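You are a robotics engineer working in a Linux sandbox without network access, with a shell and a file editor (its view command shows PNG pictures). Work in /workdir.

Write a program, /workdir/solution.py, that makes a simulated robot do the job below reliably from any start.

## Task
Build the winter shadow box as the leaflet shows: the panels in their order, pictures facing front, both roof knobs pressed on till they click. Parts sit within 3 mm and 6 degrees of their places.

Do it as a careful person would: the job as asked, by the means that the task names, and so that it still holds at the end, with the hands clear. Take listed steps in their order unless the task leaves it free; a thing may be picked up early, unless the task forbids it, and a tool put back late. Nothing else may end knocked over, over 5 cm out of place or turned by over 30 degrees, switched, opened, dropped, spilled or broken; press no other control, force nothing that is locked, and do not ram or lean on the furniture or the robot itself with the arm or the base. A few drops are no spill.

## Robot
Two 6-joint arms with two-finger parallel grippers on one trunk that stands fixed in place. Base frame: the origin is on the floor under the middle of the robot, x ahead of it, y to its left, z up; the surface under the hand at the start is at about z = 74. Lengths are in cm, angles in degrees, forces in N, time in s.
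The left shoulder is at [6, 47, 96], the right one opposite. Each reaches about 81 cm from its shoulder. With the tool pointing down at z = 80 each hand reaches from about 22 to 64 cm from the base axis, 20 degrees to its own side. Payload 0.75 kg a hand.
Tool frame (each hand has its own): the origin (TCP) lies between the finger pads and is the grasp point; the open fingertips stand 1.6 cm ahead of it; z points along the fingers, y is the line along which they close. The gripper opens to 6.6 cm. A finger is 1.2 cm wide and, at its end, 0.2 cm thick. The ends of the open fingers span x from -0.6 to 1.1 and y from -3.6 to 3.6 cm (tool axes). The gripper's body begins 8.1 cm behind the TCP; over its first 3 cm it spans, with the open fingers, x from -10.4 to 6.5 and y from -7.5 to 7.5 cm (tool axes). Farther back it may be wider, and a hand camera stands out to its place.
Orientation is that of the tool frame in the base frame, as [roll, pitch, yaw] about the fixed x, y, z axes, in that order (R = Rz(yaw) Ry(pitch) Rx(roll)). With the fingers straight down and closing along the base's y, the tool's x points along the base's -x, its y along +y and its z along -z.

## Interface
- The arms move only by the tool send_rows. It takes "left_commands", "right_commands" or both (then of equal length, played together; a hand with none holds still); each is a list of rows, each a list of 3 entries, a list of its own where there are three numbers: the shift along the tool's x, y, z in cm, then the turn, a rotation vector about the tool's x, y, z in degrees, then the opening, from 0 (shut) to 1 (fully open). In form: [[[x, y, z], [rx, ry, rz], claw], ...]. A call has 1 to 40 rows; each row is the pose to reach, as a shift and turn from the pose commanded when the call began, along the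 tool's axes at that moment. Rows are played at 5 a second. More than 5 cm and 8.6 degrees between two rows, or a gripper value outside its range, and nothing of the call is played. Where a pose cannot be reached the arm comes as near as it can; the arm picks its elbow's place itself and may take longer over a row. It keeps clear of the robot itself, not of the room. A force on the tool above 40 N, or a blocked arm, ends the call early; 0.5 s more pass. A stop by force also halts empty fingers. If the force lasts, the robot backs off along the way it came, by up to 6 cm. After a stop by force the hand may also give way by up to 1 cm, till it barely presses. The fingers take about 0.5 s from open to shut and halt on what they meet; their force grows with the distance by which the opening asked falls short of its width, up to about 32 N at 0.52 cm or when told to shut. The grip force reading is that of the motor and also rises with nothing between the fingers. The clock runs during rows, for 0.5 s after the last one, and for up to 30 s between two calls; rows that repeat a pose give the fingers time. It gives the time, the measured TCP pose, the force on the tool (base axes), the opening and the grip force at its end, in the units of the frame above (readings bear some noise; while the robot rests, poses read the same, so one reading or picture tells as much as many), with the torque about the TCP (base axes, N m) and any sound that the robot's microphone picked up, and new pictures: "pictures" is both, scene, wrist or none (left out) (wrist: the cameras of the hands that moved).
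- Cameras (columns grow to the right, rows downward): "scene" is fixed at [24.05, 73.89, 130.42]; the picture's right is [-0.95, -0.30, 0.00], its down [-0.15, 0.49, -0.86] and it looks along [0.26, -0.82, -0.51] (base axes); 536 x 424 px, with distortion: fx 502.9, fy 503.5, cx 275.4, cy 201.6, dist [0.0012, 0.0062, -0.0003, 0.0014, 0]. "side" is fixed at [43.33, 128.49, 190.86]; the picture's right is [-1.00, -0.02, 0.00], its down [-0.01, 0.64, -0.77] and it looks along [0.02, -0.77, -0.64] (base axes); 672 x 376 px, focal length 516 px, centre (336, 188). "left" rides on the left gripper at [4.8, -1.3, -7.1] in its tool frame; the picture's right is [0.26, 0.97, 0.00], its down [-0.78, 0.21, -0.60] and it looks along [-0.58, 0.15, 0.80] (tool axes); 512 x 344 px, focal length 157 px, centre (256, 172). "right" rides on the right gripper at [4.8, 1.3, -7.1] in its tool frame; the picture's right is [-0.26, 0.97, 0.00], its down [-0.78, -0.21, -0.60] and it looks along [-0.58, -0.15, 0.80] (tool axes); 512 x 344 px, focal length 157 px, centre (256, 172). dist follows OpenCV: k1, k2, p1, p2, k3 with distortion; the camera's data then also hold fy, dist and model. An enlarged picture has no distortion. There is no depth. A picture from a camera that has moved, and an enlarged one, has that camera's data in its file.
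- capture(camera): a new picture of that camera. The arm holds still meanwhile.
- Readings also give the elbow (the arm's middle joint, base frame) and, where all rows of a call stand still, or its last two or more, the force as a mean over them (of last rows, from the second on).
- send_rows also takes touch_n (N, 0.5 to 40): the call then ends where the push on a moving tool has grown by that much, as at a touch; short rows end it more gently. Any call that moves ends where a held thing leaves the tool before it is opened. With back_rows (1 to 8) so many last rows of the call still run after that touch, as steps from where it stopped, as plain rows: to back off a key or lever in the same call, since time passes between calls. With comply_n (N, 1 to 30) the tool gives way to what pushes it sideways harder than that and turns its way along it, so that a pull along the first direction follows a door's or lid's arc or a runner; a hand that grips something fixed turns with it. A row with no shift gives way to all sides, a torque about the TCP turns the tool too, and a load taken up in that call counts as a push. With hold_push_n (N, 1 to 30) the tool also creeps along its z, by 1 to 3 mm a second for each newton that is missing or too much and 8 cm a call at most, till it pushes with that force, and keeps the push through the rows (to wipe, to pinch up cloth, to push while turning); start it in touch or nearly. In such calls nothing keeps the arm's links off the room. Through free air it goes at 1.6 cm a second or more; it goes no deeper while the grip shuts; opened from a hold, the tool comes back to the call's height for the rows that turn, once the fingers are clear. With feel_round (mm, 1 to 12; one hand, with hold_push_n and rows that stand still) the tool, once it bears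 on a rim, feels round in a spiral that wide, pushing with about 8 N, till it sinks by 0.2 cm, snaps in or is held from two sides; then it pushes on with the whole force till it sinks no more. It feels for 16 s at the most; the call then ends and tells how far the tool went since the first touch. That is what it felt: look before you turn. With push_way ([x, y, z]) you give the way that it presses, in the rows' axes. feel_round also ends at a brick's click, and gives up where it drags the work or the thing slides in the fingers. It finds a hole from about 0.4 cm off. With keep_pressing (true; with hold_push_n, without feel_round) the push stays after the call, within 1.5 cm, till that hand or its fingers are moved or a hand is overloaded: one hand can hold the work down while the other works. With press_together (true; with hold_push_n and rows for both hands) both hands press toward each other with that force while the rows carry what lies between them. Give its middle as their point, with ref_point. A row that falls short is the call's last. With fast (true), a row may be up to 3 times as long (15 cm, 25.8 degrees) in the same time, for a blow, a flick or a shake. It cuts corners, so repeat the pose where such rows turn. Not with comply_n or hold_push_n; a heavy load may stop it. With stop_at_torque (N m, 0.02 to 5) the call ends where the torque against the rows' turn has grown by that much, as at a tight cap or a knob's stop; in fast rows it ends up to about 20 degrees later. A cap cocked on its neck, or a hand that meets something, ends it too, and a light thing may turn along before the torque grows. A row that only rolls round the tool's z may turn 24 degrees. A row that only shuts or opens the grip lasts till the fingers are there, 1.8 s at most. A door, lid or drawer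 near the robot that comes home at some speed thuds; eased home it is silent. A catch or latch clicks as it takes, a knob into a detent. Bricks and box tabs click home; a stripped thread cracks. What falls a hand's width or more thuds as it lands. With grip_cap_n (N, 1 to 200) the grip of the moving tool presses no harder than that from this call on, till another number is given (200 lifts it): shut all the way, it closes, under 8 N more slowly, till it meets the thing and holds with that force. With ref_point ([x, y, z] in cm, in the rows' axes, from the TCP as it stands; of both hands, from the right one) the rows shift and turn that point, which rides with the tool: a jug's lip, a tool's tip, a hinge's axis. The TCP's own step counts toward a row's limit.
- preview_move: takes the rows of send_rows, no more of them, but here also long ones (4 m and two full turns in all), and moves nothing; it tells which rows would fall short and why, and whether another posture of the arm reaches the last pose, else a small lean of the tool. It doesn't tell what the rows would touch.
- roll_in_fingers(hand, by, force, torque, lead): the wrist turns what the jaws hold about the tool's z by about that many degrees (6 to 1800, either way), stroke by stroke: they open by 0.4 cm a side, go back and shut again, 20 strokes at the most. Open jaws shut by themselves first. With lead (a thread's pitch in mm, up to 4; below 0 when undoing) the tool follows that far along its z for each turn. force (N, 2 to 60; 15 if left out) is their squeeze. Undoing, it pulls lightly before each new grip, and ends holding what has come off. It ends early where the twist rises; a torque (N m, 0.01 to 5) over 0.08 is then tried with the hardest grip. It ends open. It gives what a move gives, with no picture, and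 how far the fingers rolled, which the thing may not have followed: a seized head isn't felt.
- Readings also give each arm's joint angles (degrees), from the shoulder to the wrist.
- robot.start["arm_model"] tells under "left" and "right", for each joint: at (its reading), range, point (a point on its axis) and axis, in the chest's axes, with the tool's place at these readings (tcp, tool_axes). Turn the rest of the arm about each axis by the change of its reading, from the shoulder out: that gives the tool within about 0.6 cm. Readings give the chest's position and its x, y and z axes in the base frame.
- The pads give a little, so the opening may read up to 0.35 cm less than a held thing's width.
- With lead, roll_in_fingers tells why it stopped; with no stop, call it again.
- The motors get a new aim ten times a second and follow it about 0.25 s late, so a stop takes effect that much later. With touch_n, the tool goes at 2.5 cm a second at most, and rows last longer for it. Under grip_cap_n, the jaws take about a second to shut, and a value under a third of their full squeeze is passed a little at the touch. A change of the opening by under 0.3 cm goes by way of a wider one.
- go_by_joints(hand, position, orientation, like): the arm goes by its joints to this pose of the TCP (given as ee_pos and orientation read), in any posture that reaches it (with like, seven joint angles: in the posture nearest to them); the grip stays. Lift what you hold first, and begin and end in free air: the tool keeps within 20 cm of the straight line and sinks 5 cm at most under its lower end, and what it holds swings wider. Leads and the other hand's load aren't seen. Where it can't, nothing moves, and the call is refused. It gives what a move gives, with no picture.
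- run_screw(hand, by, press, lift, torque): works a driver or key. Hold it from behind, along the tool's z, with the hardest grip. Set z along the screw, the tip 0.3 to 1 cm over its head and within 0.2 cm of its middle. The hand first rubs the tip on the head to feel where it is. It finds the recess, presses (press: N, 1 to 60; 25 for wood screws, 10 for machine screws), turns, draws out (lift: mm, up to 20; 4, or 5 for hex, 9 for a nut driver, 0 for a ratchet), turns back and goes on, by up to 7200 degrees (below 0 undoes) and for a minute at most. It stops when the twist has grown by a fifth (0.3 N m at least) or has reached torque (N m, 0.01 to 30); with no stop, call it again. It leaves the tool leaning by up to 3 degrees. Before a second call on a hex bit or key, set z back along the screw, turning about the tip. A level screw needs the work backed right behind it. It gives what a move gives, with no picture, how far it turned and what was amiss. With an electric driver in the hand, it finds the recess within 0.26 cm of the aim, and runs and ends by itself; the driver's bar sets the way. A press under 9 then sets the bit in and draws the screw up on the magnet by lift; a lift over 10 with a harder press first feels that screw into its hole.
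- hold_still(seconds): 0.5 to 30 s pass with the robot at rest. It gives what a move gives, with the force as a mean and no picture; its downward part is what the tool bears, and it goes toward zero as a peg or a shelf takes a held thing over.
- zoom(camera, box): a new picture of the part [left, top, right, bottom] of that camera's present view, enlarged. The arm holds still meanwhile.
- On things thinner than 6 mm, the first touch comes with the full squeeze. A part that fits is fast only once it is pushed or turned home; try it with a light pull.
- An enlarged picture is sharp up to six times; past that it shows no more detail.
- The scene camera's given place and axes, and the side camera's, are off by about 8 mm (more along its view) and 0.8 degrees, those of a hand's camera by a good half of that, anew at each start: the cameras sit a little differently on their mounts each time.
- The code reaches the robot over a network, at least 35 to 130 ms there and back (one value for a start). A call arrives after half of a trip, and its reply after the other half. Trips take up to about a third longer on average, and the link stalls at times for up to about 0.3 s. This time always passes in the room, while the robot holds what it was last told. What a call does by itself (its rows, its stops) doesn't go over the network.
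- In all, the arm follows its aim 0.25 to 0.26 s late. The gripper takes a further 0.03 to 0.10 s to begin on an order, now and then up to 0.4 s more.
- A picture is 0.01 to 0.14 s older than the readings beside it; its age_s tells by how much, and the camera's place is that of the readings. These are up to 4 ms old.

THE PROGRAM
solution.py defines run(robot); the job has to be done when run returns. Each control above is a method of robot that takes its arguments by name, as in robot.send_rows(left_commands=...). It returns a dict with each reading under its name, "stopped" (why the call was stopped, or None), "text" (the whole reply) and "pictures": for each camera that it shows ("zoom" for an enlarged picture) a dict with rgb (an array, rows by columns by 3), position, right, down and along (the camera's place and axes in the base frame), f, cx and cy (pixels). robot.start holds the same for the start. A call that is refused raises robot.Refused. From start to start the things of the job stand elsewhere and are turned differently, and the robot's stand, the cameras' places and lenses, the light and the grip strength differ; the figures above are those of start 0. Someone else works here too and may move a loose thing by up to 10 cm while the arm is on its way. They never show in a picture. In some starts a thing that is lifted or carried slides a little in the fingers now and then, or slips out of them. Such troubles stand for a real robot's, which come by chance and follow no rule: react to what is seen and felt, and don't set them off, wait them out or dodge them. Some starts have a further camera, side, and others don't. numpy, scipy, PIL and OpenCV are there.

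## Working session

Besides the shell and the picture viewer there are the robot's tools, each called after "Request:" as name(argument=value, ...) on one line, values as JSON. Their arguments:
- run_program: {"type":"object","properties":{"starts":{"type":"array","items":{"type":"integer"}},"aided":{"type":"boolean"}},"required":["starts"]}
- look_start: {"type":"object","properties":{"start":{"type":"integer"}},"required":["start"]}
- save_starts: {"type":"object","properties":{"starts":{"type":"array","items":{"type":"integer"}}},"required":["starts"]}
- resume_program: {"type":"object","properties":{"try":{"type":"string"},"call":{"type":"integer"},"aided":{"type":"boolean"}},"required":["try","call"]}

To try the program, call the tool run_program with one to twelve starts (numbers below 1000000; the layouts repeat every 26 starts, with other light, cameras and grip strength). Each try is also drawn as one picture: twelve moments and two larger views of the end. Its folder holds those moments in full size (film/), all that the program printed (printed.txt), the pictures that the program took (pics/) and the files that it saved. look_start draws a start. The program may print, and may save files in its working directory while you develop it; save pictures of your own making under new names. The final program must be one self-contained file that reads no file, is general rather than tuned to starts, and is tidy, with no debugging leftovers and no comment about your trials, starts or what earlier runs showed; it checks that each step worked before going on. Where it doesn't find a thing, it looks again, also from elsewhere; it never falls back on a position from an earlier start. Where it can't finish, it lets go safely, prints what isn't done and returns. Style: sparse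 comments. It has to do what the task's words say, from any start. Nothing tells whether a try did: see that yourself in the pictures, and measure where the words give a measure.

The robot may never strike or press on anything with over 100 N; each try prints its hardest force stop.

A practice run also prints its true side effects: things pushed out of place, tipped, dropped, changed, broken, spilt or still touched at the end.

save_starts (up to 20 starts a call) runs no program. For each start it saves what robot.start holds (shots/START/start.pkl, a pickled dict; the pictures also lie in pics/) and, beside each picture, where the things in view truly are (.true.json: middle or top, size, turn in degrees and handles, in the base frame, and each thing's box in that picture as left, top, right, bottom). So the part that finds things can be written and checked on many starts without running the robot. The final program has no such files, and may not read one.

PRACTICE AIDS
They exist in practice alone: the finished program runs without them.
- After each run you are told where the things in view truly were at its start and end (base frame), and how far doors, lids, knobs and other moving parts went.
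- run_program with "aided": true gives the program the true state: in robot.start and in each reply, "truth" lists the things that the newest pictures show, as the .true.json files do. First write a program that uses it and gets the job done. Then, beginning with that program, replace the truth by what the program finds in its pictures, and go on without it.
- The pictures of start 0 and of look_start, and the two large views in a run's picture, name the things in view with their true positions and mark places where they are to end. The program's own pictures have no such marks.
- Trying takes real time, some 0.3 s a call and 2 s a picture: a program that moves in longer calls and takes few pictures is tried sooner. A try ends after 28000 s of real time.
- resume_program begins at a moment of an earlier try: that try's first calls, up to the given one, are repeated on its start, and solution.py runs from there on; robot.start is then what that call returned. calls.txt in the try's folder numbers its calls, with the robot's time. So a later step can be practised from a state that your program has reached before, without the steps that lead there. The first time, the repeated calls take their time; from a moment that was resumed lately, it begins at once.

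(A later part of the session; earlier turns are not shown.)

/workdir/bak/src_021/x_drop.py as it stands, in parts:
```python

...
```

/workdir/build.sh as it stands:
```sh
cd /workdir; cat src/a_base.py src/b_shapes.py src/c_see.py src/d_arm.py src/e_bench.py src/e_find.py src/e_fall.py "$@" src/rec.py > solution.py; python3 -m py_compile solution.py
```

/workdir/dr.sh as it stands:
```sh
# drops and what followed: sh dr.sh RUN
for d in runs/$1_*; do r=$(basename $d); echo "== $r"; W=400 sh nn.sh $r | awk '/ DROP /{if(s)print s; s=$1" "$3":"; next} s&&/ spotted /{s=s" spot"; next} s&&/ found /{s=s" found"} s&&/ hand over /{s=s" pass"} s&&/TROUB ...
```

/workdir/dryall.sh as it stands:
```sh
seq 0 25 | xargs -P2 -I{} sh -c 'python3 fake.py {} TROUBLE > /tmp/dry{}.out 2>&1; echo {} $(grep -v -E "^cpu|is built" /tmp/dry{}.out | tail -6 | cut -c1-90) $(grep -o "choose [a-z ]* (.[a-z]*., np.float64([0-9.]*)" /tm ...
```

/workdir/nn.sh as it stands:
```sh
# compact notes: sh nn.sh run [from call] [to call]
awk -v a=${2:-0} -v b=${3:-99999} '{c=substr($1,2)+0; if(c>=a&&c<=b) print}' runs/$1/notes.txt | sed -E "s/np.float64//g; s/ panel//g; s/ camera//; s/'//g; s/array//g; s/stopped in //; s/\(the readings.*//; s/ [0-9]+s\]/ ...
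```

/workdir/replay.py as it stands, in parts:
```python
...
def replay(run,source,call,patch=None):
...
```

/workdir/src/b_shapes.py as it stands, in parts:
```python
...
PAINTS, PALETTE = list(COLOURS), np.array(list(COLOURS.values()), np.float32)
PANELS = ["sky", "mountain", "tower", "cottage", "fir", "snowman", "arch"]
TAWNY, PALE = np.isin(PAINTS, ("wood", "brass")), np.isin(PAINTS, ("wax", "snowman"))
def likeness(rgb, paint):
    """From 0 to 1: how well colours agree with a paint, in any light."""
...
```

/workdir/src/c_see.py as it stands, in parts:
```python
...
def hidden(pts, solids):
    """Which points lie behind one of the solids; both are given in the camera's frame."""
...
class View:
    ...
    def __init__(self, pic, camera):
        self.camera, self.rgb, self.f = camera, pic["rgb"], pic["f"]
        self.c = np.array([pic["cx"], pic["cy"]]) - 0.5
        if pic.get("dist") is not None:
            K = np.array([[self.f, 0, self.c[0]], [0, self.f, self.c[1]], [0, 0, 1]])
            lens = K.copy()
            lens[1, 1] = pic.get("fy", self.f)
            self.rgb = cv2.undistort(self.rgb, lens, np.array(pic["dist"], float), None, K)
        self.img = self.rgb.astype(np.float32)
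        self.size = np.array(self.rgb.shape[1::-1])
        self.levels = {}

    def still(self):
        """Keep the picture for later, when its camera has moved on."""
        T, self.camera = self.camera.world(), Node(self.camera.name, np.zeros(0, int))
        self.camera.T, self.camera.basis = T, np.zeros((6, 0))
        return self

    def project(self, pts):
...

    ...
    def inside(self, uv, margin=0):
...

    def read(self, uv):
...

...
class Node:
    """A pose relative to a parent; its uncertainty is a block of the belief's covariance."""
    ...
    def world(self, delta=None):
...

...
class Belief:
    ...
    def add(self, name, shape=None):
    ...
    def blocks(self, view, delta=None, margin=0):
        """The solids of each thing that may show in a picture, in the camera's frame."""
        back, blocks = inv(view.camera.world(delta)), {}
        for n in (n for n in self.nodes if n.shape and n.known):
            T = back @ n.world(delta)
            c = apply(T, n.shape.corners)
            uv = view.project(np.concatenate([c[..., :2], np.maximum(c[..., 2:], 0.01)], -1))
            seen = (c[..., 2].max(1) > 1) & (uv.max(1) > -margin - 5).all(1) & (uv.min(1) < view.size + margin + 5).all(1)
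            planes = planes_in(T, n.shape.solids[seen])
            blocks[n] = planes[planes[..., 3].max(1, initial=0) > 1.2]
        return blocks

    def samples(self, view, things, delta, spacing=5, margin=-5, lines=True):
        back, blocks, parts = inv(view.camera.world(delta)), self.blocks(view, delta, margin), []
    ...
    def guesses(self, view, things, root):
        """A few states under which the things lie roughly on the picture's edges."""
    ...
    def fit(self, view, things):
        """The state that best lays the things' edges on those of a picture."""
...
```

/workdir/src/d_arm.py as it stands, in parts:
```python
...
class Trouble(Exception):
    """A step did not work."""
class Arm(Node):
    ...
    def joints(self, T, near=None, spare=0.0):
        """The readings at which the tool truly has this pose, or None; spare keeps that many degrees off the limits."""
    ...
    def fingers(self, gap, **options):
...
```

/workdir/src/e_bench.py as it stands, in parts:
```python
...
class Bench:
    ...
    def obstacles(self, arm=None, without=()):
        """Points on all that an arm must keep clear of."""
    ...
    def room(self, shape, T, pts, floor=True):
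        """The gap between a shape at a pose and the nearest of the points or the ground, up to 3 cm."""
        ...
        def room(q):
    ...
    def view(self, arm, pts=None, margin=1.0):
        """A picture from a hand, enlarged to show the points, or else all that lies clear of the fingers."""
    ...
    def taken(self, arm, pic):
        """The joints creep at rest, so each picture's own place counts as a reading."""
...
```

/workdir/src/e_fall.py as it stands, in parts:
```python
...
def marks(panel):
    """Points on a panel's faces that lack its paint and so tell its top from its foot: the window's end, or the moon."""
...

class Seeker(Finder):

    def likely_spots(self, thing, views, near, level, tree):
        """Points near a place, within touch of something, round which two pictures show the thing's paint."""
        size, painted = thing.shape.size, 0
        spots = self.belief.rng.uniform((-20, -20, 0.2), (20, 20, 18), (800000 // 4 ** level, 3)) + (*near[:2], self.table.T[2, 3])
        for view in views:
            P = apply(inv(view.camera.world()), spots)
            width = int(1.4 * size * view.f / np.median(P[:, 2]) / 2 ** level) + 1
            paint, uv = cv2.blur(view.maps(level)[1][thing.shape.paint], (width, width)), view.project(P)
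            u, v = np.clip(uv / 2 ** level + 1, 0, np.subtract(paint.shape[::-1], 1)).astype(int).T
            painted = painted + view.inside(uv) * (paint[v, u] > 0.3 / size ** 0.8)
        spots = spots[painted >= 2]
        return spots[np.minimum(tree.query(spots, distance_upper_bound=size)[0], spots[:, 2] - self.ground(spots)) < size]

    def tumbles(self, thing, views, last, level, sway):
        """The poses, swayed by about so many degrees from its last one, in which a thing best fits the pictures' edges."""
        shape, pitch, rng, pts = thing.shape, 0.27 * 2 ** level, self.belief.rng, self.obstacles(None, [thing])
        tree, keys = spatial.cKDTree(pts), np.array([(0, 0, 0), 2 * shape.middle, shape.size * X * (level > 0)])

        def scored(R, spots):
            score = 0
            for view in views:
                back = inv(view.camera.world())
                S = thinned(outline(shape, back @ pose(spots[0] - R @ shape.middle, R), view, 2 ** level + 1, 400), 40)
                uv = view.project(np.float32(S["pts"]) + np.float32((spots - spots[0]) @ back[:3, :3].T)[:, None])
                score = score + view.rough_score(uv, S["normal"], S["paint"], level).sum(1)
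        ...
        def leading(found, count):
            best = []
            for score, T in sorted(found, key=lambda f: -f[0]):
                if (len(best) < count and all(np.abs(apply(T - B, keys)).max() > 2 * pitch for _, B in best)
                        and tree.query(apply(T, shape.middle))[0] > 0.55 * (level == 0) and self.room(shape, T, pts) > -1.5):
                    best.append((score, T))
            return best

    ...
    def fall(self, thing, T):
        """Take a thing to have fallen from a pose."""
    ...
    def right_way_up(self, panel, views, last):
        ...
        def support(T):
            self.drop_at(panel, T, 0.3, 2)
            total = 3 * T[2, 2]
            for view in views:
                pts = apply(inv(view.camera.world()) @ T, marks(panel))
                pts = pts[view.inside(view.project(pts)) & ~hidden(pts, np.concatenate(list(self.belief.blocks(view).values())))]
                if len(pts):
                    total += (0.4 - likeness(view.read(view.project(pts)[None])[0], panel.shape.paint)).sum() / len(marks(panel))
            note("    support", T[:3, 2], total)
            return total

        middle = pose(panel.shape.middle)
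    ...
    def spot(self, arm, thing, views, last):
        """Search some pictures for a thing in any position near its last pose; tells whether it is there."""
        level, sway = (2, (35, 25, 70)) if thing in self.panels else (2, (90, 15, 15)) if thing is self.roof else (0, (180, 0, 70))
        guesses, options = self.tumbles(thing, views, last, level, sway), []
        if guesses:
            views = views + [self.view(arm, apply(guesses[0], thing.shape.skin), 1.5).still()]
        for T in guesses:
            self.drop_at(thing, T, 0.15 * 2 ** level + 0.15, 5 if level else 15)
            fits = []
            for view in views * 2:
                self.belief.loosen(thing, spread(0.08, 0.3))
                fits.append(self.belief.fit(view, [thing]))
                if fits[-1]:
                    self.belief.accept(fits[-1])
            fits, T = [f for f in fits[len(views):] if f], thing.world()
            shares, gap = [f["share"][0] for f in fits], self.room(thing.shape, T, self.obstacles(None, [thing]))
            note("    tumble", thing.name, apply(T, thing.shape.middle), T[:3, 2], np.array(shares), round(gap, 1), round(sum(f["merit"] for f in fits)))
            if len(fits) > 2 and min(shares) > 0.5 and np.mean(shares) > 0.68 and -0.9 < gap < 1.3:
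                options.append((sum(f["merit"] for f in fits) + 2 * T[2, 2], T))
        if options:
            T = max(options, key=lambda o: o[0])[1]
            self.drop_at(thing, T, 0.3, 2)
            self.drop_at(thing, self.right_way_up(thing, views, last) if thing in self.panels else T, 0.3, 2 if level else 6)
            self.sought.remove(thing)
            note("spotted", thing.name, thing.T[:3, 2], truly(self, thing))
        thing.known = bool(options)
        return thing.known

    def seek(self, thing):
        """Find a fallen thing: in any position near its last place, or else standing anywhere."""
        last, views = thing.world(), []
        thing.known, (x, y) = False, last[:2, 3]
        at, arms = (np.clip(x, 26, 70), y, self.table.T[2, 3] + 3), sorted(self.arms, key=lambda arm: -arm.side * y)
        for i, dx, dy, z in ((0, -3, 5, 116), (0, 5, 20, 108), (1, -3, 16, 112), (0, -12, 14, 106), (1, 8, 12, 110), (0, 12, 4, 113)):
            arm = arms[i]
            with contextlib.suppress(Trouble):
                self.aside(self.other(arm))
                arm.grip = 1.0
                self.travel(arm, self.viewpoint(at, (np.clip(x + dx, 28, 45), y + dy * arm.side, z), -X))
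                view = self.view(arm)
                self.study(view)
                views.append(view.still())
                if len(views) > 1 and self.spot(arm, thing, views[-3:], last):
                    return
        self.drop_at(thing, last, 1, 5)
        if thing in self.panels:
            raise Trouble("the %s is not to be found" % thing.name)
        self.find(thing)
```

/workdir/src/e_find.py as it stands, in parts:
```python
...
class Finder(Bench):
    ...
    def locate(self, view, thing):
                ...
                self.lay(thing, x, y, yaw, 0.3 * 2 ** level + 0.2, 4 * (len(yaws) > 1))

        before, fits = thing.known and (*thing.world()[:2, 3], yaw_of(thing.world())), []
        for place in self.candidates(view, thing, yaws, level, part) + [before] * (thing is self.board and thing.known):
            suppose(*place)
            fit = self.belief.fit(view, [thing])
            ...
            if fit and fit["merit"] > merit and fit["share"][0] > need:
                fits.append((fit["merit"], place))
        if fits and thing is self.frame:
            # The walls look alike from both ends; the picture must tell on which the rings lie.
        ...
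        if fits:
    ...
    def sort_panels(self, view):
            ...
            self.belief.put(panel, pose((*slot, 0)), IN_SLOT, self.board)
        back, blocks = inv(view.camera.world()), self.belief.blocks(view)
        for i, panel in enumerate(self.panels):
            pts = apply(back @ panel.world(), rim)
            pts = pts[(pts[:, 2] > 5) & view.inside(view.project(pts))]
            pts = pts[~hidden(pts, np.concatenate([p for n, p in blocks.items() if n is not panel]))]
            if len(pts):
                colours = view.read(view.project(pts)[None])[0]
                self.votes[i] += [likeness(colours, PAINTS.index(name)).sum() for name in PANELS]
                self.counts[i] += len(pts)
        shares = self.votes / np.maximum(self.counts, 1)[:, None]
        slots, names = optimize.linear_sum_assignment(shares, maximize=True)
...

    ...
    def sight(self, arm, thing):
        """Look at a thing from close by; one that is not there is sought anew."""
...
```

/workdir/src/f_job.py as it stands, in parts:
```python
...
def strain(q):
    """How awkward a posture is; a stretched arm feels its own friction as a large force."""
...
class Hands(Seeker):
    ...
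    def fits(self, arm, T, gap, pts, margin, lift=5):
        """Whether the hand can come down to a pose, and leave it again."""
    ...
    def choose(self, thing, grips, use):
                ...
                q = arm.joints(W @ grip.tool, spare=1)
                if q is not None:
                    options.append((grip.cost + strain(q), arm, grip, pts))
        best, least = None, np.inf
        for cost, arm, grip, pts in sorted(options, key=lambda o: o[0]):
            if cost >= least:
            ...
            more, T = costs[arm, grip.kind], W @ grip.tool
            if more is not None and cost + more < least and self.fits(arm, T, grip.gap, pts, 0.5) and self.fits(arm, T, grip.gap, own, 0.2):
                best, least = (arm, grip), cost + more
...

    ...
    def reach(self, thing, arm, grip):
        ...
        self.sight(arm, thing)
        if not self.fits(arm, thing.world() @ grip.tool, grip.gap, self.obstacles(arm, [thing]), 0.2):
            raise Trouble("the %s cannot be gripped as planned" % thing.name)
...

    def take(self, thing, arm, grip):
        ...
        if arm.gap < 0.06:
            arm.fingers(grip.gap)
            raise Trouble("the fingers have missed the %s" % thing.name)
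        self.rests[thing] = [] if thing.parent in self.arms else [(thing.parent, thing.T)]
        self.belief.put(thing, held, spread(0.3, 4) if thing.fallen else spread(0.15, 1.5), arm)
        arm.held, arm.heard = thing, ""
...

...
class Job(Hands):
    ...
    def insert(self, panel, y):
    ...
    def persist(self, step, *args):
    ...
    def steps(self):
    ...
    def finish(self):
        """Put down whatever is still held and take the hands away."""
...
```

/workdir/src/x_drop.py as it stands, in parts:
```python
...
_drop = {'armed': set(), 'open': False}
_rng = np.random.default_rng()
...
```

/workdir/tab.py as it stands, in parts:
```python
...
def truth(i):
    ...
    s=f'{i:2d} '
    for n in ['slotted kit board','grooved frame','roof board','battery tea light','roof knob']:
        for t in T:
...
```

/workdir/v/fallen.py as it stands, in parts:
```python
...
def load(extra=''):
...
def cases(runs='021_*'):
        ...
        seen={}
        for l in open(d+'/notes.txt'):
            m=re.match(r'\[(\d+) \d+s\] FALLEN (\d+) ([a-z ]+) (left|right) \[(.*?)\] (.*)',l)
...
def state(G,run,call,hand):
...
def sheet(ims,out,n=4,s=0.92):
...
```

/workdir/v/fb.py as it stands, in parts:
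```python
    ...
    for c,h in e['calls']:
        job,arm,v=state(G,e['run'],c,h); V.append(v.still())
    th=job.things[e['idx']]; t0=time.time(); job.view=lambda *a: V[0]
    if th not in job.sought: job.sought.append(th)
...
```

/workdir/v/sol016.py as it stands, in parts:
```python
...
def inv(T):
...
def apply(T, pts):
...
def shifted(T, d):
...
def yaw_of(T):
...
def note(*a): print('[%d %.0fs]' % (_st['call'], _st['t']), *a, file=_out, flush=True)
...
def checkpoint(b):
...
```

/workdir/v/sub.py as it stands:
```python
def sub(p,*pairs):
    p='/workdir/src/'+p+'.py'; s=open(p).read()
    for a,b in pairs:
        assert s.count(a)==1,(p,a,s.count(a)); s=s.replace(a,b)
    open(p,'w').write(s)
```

```bash
cd /workdir && cat replay.py; python3 - <<'E'
exec(open('v/sub.py').read())
sub('e_find',
('''                fits.append((fit["merit"], place))
''','''                # The fitted place by the unchanged camera, lest the arm be blamed for a rough guess.
                delta = fit["root"] @ fit["z"]
                T = view.camera.world() @ inv(view.camera.world(delta)) @ thing.world(delta)
                fits.append((fit["merit"], (*T[:2, 3], yaw_of(T))))
'''))
E
```

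```text
# replay(RUN, source, call): runs the source on the logged replies up to that call; gives the globals, the bench and the reply
import pickle,sys,os,numpy as np,cv2
class Halt(BaseException): pass
def unpack(d):
    d=dict(d); d['pictures']={k:{**v,'rgb':cv2.imdecode(v['rgb'],1)} for k,v in d.get('pictures',{}).items()}; return d
def replay(run,source,call,patch=None):
    L=pickle.load(open(f'/workdir/runs/{run}/log.pkl','rb')); src=open(source).read()
    os.makedirs('/tmp/rp'+run,exist_ok=True); os.chdir('/tmp/rp'+run); G={}; exec(src,G)
    if patch: patch(G)
    box={}; init=G['Bench'].__init__
    def i2(s,r): box['b']=s; init(s,r)
    G['Bench'].__init__=i2
    class R:
        class Refused(Exception): pass
        start=unpack(L[0][2]); i=0
        def __getattr__(s,n):
            def f(**k):
                s.i+=1
                if s.i>=len(L): raise Halt
                m,kk,d=L[s.i]
                if m!=n: print('DIVERGED',s.i,m,n); raise Halt
                if isinstance(d,str): raise s.Refused(d)
                d=unpack(d)
                if s.i==call: box['d']=d; box['k']=kk; raise Halt
                return d
            return f
    try: G['_run'](G['_Rec'](R()))
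    except Halt: pass
    os.chdir('/workdir')
    return G,box['b'],box.get('d'),box.get('k')
def overlay(G,view,best,name,scale=2):
    im=cv2.resize(np.ascontiguousarray(view.rgb[...,::-1]),None,fx=scale,fy=scale,interpolation=cv2.INTER_CUBIC)
    for u,w,k in zip(best['S']['uv'],best['fit'],best['S']['kind']):
        if k!=3: cv2.circle(im,tuple(np.round(((u+.5)*scale-.5)*8).astype(int).tolist()),10,(0,255,0) if w>.3 else (255,0,255),-1,cv2.LINE_AA,3)
    cv2.imwrite(name,im)
```

```bash
cd /workdir && sh build.sh src/f_job.py && cp solution.py /tmp/new.py && cat > v/sv.py <<'E'
import sys,glob,re; sys.path.insert(0,'/workdir')
from replay import *
from tab import truth
for d in sorted(glob.glob('/workdir/runs/019_*')+glob.glob('/workdir/runs/02[12]_*')+glob.glob('/workdir/runs/017_*'))[int(sys.argv[1])::2]:
    r=os.path.basename(d); st=int(r.split('start')[1])%26
    G,b,_,_=replay(r,'/tmp/new.py',23)
    t=[t for t in truth(st) if 'kit board' in t['name']]
    N=open('/tmp/rp'+r+'/notes.txt').read()
    T=b.board.world(); o=open(d+'/notes.txt').read(); m=re.search(r'found board.*?\[(.*?)\]\), (-?\d+)',o); old=np.array(m[1].replace(',',' ').split()[:2]+[m[2]],float)
    m=re.search(r'found board.*?\[(.*?)\]\), (-?\d+)',N); new=np.array(m[1].replace(',',' ').split()[:2]+[m[2]],float)
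    tr=np.r_[t[0]['centre'][:2],t[0]['yaw']]
    print(r[1:3]+':'+r[9:],'old',np.round(old-tr,1),'new',np.round(new-tr,1),'then',np.round(np.r_[T[:2,3],G['yaw_of'](T)]-tr,1),'MISS' if re.search(r"MISSED.*board",N) else '',flush=True)
E
export OMP_NUM_THREADS=1 OPENBLAS_NUM_THREADS=1; time (python3 v/sv.py 0 > /tmp/o0 2>&1 & python3 v/sv.py 1 > /tmp/o1 2>&1; wait); paste /tmp/o0 /tmp/o1 | sed 's/  */ /g; s/\[ /[/g'
```

```text
DIVERGED 24 zoom send_rows	17:109 old [-3. -1.1 -3. ] new [-1.6 -0.5 -2. ] then [-1.6 -0.3 -0.9] 
17:102 old [0.1 -0.5 0. ] new [0.9 0. 1. ] then [0.1 -0.3 -0.6] 	17:116 old [1.2 0.9 2. ] new [0.4 0.4 1. ] then [0. 0.2 0.1] 
DIVERGED 24 zoom send_rows	17:120 old [1.4 1.3 0. ] new [-0.7 -0.3 -3. ] then [-0.1 -0. -1.4] 
17:115 old [0.9 0.4 1. ] new [-0.3 -0.3 -1. ] then [0.2 -0.5 -0.3] 	DIVERGED 24 zoom send_rows
Traceback (most recent call last):	17:127 old [-0.5 -0.5 -1. ] new [-0.1 -0.1 0. ] then [-0.2 -0.2 -0.1] 
 File "/workdir/v/sv.py", line 11, in <module>	17:81 old [1.1 0.4 2. ] new [0.7 0.3 1. ] then [0. 0.1 0.2] 
 tr=np.r_[t[0]['centre'][:2],t[0]['yaw']]	DIVERGED 24 zoom send_rows
IndexError: list index out of range	Traceback (most recent call last):
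	 File "/workdir/v/sv.py", line 11, in <module>
	 tr=np.r_[t[0]['centre'][:2],t[0]['yaw']]
	 ~^^^
	IndexError: list index out of range
real	2m27.015s
user	3m14.753s
sys	0m2.701s
```

```bash
cd /workdir && python3 - <<'E'
s=open('v/sv.py').read()
s=s.replace("glob.glob('/workdir/runs/019_*')+glob.glob('/workdir/runs/02[12]_*')+glob.glob('/workdir/runs/017_*')","glob.glob('/workdir/runs/019_*')+glob.glob('/workdir/runs/022_*')+glob.glob('/workdir/runs/021_start2[01][018]')")
s=s.replace("    t=[t for t in truth(st) if 'kit board' in t['name']]\n","    t=[t for t in truth(st) if 'fir panel' in t['name']]\n").replace("tr=np.r_[t[0]['centre'][:2],t[0]['yaw']]","tr=np.r_[np.add(t[0]['centre'][:2],(10,-17.2)),-90]")
open('v/sv.py','w').write(s)
E
export OMP_NUM_THREADS=1 OPENBLAS_NUM_THREADS=1; (python3 v/sv.py 0 > /tmp/o0 2>&1 & python3 v/sv.py 1 > /tmp/o1 2>&1; wait); cat /tmp/o0 /tmp/o1 | grep -v DIVERGED | sed 's/  */ /g; s/\[ /[/g' | paste - -
```

```text
19:109 old [-3.2 -1.3 -4. ] new [-1.8 -0.6 -3. ] then [-1.8 -0.5 -1.8] 	19:120 old [-1. -0.5 -3. ] new [-0.7 -0.3 -3. ] then [-0.1 -0. -1.4] 
19:127 old [-0.1 -0.3 0. ] new [0.4 -0. 1. ] then [0.3 -0.1 0.9] 	19:141 old [-0.7 -0.6 -1. ] new [-0.3 -0.3 -1. ] then [0.2 -0.4 -0.2] 
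19:145 old [0.2 -0.1 0. ] new [0.7 0.4 1. ] then [-0.1 -0.1 -0.4] 	19:153 old [-0.2 -0.2 0. ] new [0.3 0.3 1. ] then [0.3 0.2 1. ] 
21:200 old [1.3 0.9 2. ] new [0.9 0.5 1. ] then [-0.1 0.3 -0.3] 	21:208 old [-0.3 0. 0. ] new [-0.5 -0.3 0. ] then [-0.3 0.1 0.1] 
21:211 old [-0.6 -0.6 -1. ] new [0.3 0.2 0. ] then [-0.2 0. -0.5] 	22:201 old [0.2 -0.2 1. ] new [0.4 -0.1 1. ] then [-0.1 -0.6 0.1] 
22:204 old [-0.2 -0.1 1. ] new [0.2 0.3 2. ] then [-0.2 0.3 0.8] 	22:207 old [1.1 0.3 3. ] new [0.7 0.1 2. ] then [-0.2 -0.1 0.6] 
19:119 old [0.2 -0.1 0. ] new [0.7 0.4 1. ] then [-0.1 -0.1 -0.4] 	19:125 old [-0.6 -0.3 -1. ] new [-1. -0.5 -1. ] then [-1.1 -0. -1. ] 
19:135 old [-3.8 -1.6 -5. ] new [-1.7 -0.7 -3. ] then [-1.7 -0.4 -1.7] 	19:142 old [0. 0.2 -1. ] new [0.1 0.2 -1. ] then [-0.4 0. -1.3] 
19:146 old [-0.9 -0.6 -3. ] new [-0.7 -0.4 -3. ] then [-0.1 -0.2 -1.5] 	19:83 old [-3.7 -1.8 -5. ] new [-1.9 -0.9 -3. ] then [-1.7 -0.7 -2.7] 
21:201 old [0.2 -0.2 1. ] new [0.4 -0.1 1. ] then [-0. -0.6 0.2] 	21:210 old [1.5 0.8 2. ] new [1.2 0.6 2. ] then [0.2 0.2 0.2] 
22:200 old [1.3 0.9 2. ] new [0.9 0.6 1. ] then [-0.1 0.3 -0.2] 	22:202 old [-0.7 -0.5 -1. ] new [-0.2 -0.2 -1. ] then [-0. 0.1 0. ] 
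22:206 old [3.9 2.1 5. ] new [1. 0. 1.] then [0.1 -0.3 -0.5] 	
```

```bash
cd /workdir && python3 - <<'E'
exec(open('v/sub.py').read())
sub('c_see',
('''        self.levels = {}

    def still(self):
        """Keep the picture for later, when its camera has moved on."""
        T, self.camera = self.camera.world(), Node(self.camera.name, np.zeros(0, int))
        self.camera.T, self.camera.basis = T, np.zeros((6, 0))
        return self
''','''        self.levels, self.hands = {}, {}
'''),
('''        return blocks

''','''        return {**blocks, **view.hands}

    def colours(self, view, pts, without=None):
        """The picture's colours at those of the points that are in sight."""
        pts = apply(inv(view.camera.world()), pts)
        pts = pts[(pts[:, 2] > 5) & view.inside(view.project(pts))]
        pts = pts[~hidden(pts, np.concatenate([p for n, p in self.blocks(view).items() if n is not without]))]
        return view.read(view.project(pts)[None])[0] if len(pts) else np.zeros((0, 3))

'''))
sub('e_find',
('''        back, blocks = inv(view.camera.world()), self.belief.blocks(view)
        for i, panel in enumerate(self.panels):
            pts = apply(back @ panel.world(), rim)
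            pts = pts[(pts[:, 2] > 5) & view.inside(view.project(pts))]
            pts = pts[~hidden(pts, np.concatenate([p for n, p in blocks.items() if n is not panel]))]
            if len(pts):
                colours = view.read(view.project(pts)[None])[0]
                self.votes[i] += [likeness(colours, PAINTS.index(name)).sum() for name in PANELS]
                self.counts[i] += len(pts)
''','''        for i, panel in enumerate(self.panels):
            colours = self.belief.colours(view, apply(panel.world(), rim), panel)
            self.votes[i] += [likeness(colours, PAINTS.index(name)).sum() for name in PANELS]
            self.counts[i] += len(colours)
'''))
sub('e_fall',
('''class Seeker(Finder):

''','''class Seeker(Finder):

    def __init__(self, robot):
        super().__init__(robot)
        self.mat_grey = {}

    def keep(self, view, thing):
        """Fix a picture as it was taken. For a white thing it is dimmed until the grey mat no longer passes for white."""
        camera, blocks = view.camera, self.belief.blocks(view, margin=400)
        mat = self.belief.colours(view, apply(self.board.world(), [(x, y, 0) for x in np.arange(-37.5, 38, 2) for y in np.arange(-13.5, 14, 2)]))
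        if len(mat) > 30:
            self.mat_grey[camera] = np.median(mat)
        if PALE[thing.shape.paint]:
            view.img, view.levels = view.img * np.float32(42 / self.mat_grey.get(camera, 120)), {}
        view.camera, view.hands = Node(camera.name, np.zeros(0, int)), {arm: blocks[arm] for arm in self.arms}
        view.camera.T, view.camera.basis = camera.world(), np.zeros((6, 0))
        return view

'''),
('''            total = 3 * T[2, 2]
            for view in views:
                pts = apply(inv(view.camera.world()) @ T, marks(panel))
                pts = pts[view.inside(view.project(pts)) & ~hidden(pts, np.concatenate(list(self.belief.blocks(view).values())))]
                if len(pts):
                    total += (0.4 - likeness(view.read(view.project(pts)[None])[0], panel.shape.paint)).sum() / len(marks(panel))
            note("    support", T[:3, 2], total)
            return total
''','''            colours = np.concatenate([self.belief.colours(view, apply(T, marks(panel))) for view in views])
            return 3 * T[2, 2] + (0.4 - likeness(colours, panel.shape.paint)).sum() / len(marks(panel))
'''),
('''[self.view(arm, apply(guesses[0], thing.shape.skin), 1.5).still()]''','''[self.keep(self.view(arm, apply(guesses[0], thing.shape.skin), 1.5), thing)]'''),
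('''views.append(view.still())''','''views.append(self.keep(view, thing))'''))
sub('f_job',
('''                if q is not None:
                    options.append((grip.cost + strain(q), arm, grip, pts))
        best, least = None, np.inf
''','''                if q is not None and not (thing.fallen and arm.joints(shifted(W @ grip.tool, 11 * Z), q, 4) is None):
                    options.append((grip.cost + strain(q), arm, grip, pts))
        best, least, margin = None, np.inf, 0.25 if thing.fallen else 0.5
'''),
('''self.fits(arm, T, grip.gap, pts, 0.5) and self.fits(arm, T, grip.gap, own, 0.2)''','''self.fits(arm, T, grip.gap, pts, margin) and self.fits(arm, T, grip.gap, own, 0.2)'''),
('''self.obstacles(arm, [thing]), 0.2):''','''self.obstacles(arm, [thing]), 0 if thing.fallen else 0.2):'''),
('''            arm.fingers(grip.gap)
            raise Trouble("the fingers have missed''','''            arm.fingers(grip.gap)
            if thing.fallen and thing.parent is self.table:
                self.fall(thing, stood)
            raise Trouble("the fingers have missed'''))
s=open('v/fb.py').read()
s=s.replace("V.append(v.still())","V.append(job.keep(v,job.things[e['idx']]))").replace("job.view=lambda *a: V[0]","job.view=lambda *a: V[0]; job.keep=lambda v,t:v")
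s=s.replace("    th=job.things[e['idx']];","    for v in V: v.hands={getattr(job,a.name):p for a,p in v.hands.items()}\n    th=job.things[e['idx']];")
open('v/fb.py','w').write(s)
E
export OMP_NUM_THREADS=1 OPENBLAS_NUM_THREADS=1; python3 v/fb.py snow 0 > /tmp/o0 2>&1 & python3 v/fb.py snow 1 > /tmp/o1 2>&1; wait; paste /tmp/o0 /tmp/o1 | cut -c1-100;  python3 v/fb.py light 0 > /tmp/o0 2>&1 & python3 v/fb.py light 1 > /tmp/o1 2>&1; wait; paste /tmp/o0 /tmp/o1 | cut -c1-100
```

```text
135 snow 12s	200 snow 9s e0.3 t97/97
201 snow 11s e14.7 t20/38	206 snow 10s e0.6 t90/90
211 snow 11s e14.4 t19/38	
135 tea  8s e1.0 t92/91	135 tea  7s e0.9 t5/0
145 tea  7s e0.2 t1/0	145 tea  5s e0.5 t3/0
200 tea  7s e0.6 t1/0	200 tea  7s e0.3 t2/0
201 tea  6s e0.4 t93/91	201 tea  5s e0.5 t2/0
202 tea  5s e0.3 t1/0	202 tea  5s e0.3 t8/0
204 tea  5s e0.5 t2/0	206 tea  7s e0.4 t135/133
206 tea  5s e0.7 t2/0	207 tea  5s e0.4 t1/0
208 tea  5s	208 tea  7s e0.3 t8/0
210 tea  5s e0.4 t8/10	210 tea  5s e0.6 t4/0
211 tea  5s e0.7 t3/0	211 tea  5s e0.3 t10/12
212 tea  5s e0.6 t14/0	212 tea  7s e0.4 t15/0
```

```bash
cd /workdir && cat > v/fe.py <<'E'
import sys,time; sys.path.insert(0,'/workdir/v')
from fallen import *
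G=load(); res={}; ims=[]
for i in (0,1): res.update(pickle.load(open('/tmp/res_snow%d.pkl'%i,'rb')))
for e in cases():
    if 'snow' not in e['name'] or e['run'][-3:] not in ('135','201','211'): continue
    for c,h in e['calls'][:2]:
        job,arm,v=state(G,e['run'],c,h); th=job.things[e['idx']]; v=job.keep(v,th); im=np.ascontiguousarray(v.rgb[...,::-1]); T=res.get((e['run'],e['idx']))
        if T is not None:
            u=v.project(G.apply(G.inv(v.camera.world())@T,[(-6.4,0,0),(6.4,0,0),(6.4,0,10),(-6.4,0,10)])); cv2.polylines(im,[u.astype(np.int32)],True,(0,0,255))
        L=G.likeness(v.img,th.shape.paint); ims+=[im,cv2.cvtColor((L*255).astype(np.uint8),cv2.COLOR_GRAY2BGR)]
sheet(ims,'/tmp/p.png',4,0.75)
E
python3 v/fe.py
```

```text
(no output)
```

View /tmp/p.png

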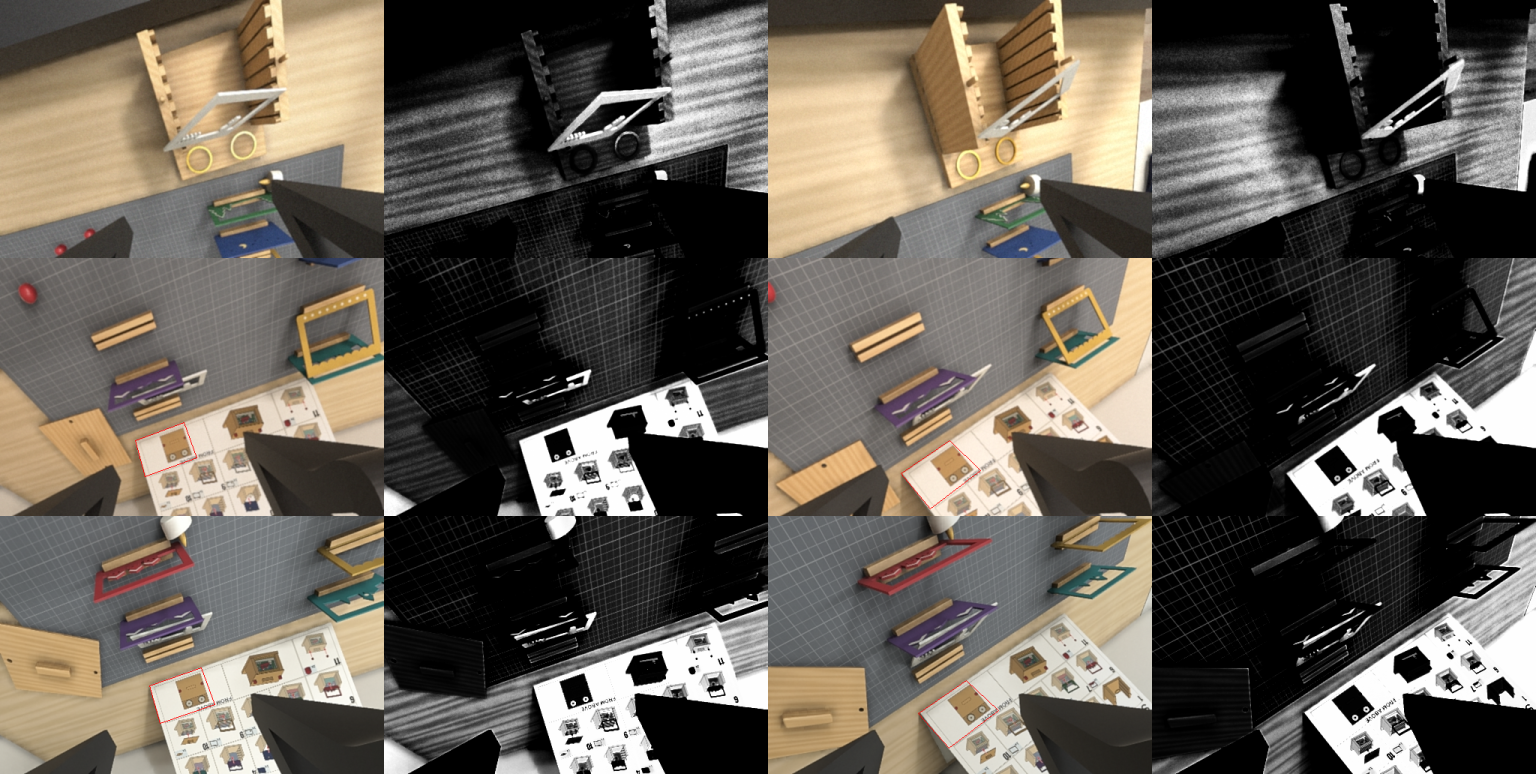

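```bash
cd /workdir && python3 - <<'E'
exec(open('v/sub.py').read())
sub('e_fall',
('''view.img * np.float32(42 / self.mat_grey.get(camera, 120)), {}''','''76 * np.maximum(view.img / self.mat_grey.get(camera, 120) - 0.45, 0), {}'''),
('''        spots = spots[painted >= 2]
''','''        spots = spots[(painted >= 2) & (spots[:, 0] < 70)]
'''),
('''self.room(shape, T, pts) > -1.5):''','''self.room(shape, T, pts) > -1.5 and apply(T, shape.middle)[0] < 72):'''))
E
export OMP_NUM_THREADS=1 OPENBLAS_NUM_THREADS=1; python3 v/fb.py snow 0 > /tmp/o0 2>&1 & python3 v/fb.py snow 1 > /tmp/o1 2>&1; wait; paste /tmp/o0 /tmp/o1 | cut -c1-100;  python3 v/fb.py light 0 > /tmp/o0 2>&1 & python3 v/fb.py light 1 > /tmp/o1 2>&1; wait; cat /tmp/o0 /tmp/o1 | sed 's/tea  //' | tr '\n' ';'
```

```text
135 snow 10s e0.9 t46/46	200 snow 9s e0.3 t97/97
201 snow 10s	206 snow 10s e0.6 t90/90
211 snow 10s e16.4 t39/38	
135 7s e1.0 t92/91;145 6s e0.2 t1/0;200 7s e0.6 t2/0;201 5s e0.4 t88/91;202 5s e0.3 t1/0;204 5s e0.5 t1/0;206 4s e0.7 t2/0;208 5s e0.3 t2/0;210 5s e0.4 t8/10;211 5s e0.5 t4/0;212 5s e0.6 t15/0;135 6s e0.9 t6/0;145 4s e0.5 t3/0;200 6s e0.3 t2/0;201 4s e0.5 t1/0;202 4s e0.3 t8/0;206 7s e2.1 t45/133;207 4s e0.2 t36/36;208 6s e0.3 t9/0;210 5s e0.6 t4/0;211 4s e0.3 t10/12;212 6s e0.4 t16/0;
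```

```bash
cd /workdir && cat > src/x_exp4.py <<'E'

# dev only: the whole job, with some things let go on their way; goes on after a failed step if the frame is clear
def run(robot):
    job = Job(robot)
    _drop['armed'] = {t for t in job.things[2:] if _rng.random() < (0.35 if t in job.panels and 'snow' not in t.name else 0.55)}
    fails = 0
    for step in job.steps():
        checkpoint(job); note('STEP', step[0])
        if _st['call'] > 800: break
        try: job.persist(*step[1:])
        except Trouble as t:
            print('FAILED', step[0], t); note('FAILED', step[0], t); job.finish(); fails += 1
            thing = step[2] if len(step) > 2 else None
            if thing is None or fails > 1 or thing in job.sought or np.linalg.norm((thing.world() - job.frame.world())[:2, 3]) < 15: break
    job.finish()
E
sh build.sh src/f_job.py && sh dryall.sh && sh build.sh src/f_job.py src/x_drop.py src/x_exp4.py
```

```text
0 7.1;1 7.1;2 7.1;3 7.3;4 7.1;5 15.8;6 7.9;7 7.1;8 7.1;9 7.1;10 7.6;11 8.0;12 11.4;13 7.1;14 9.3;15 13.8;16 13.2;17 7.0;18 7.1;19 7.1;20 7.1;21 7.1;22 7.1;23 11.2;24 7.8;25 8.3;
```

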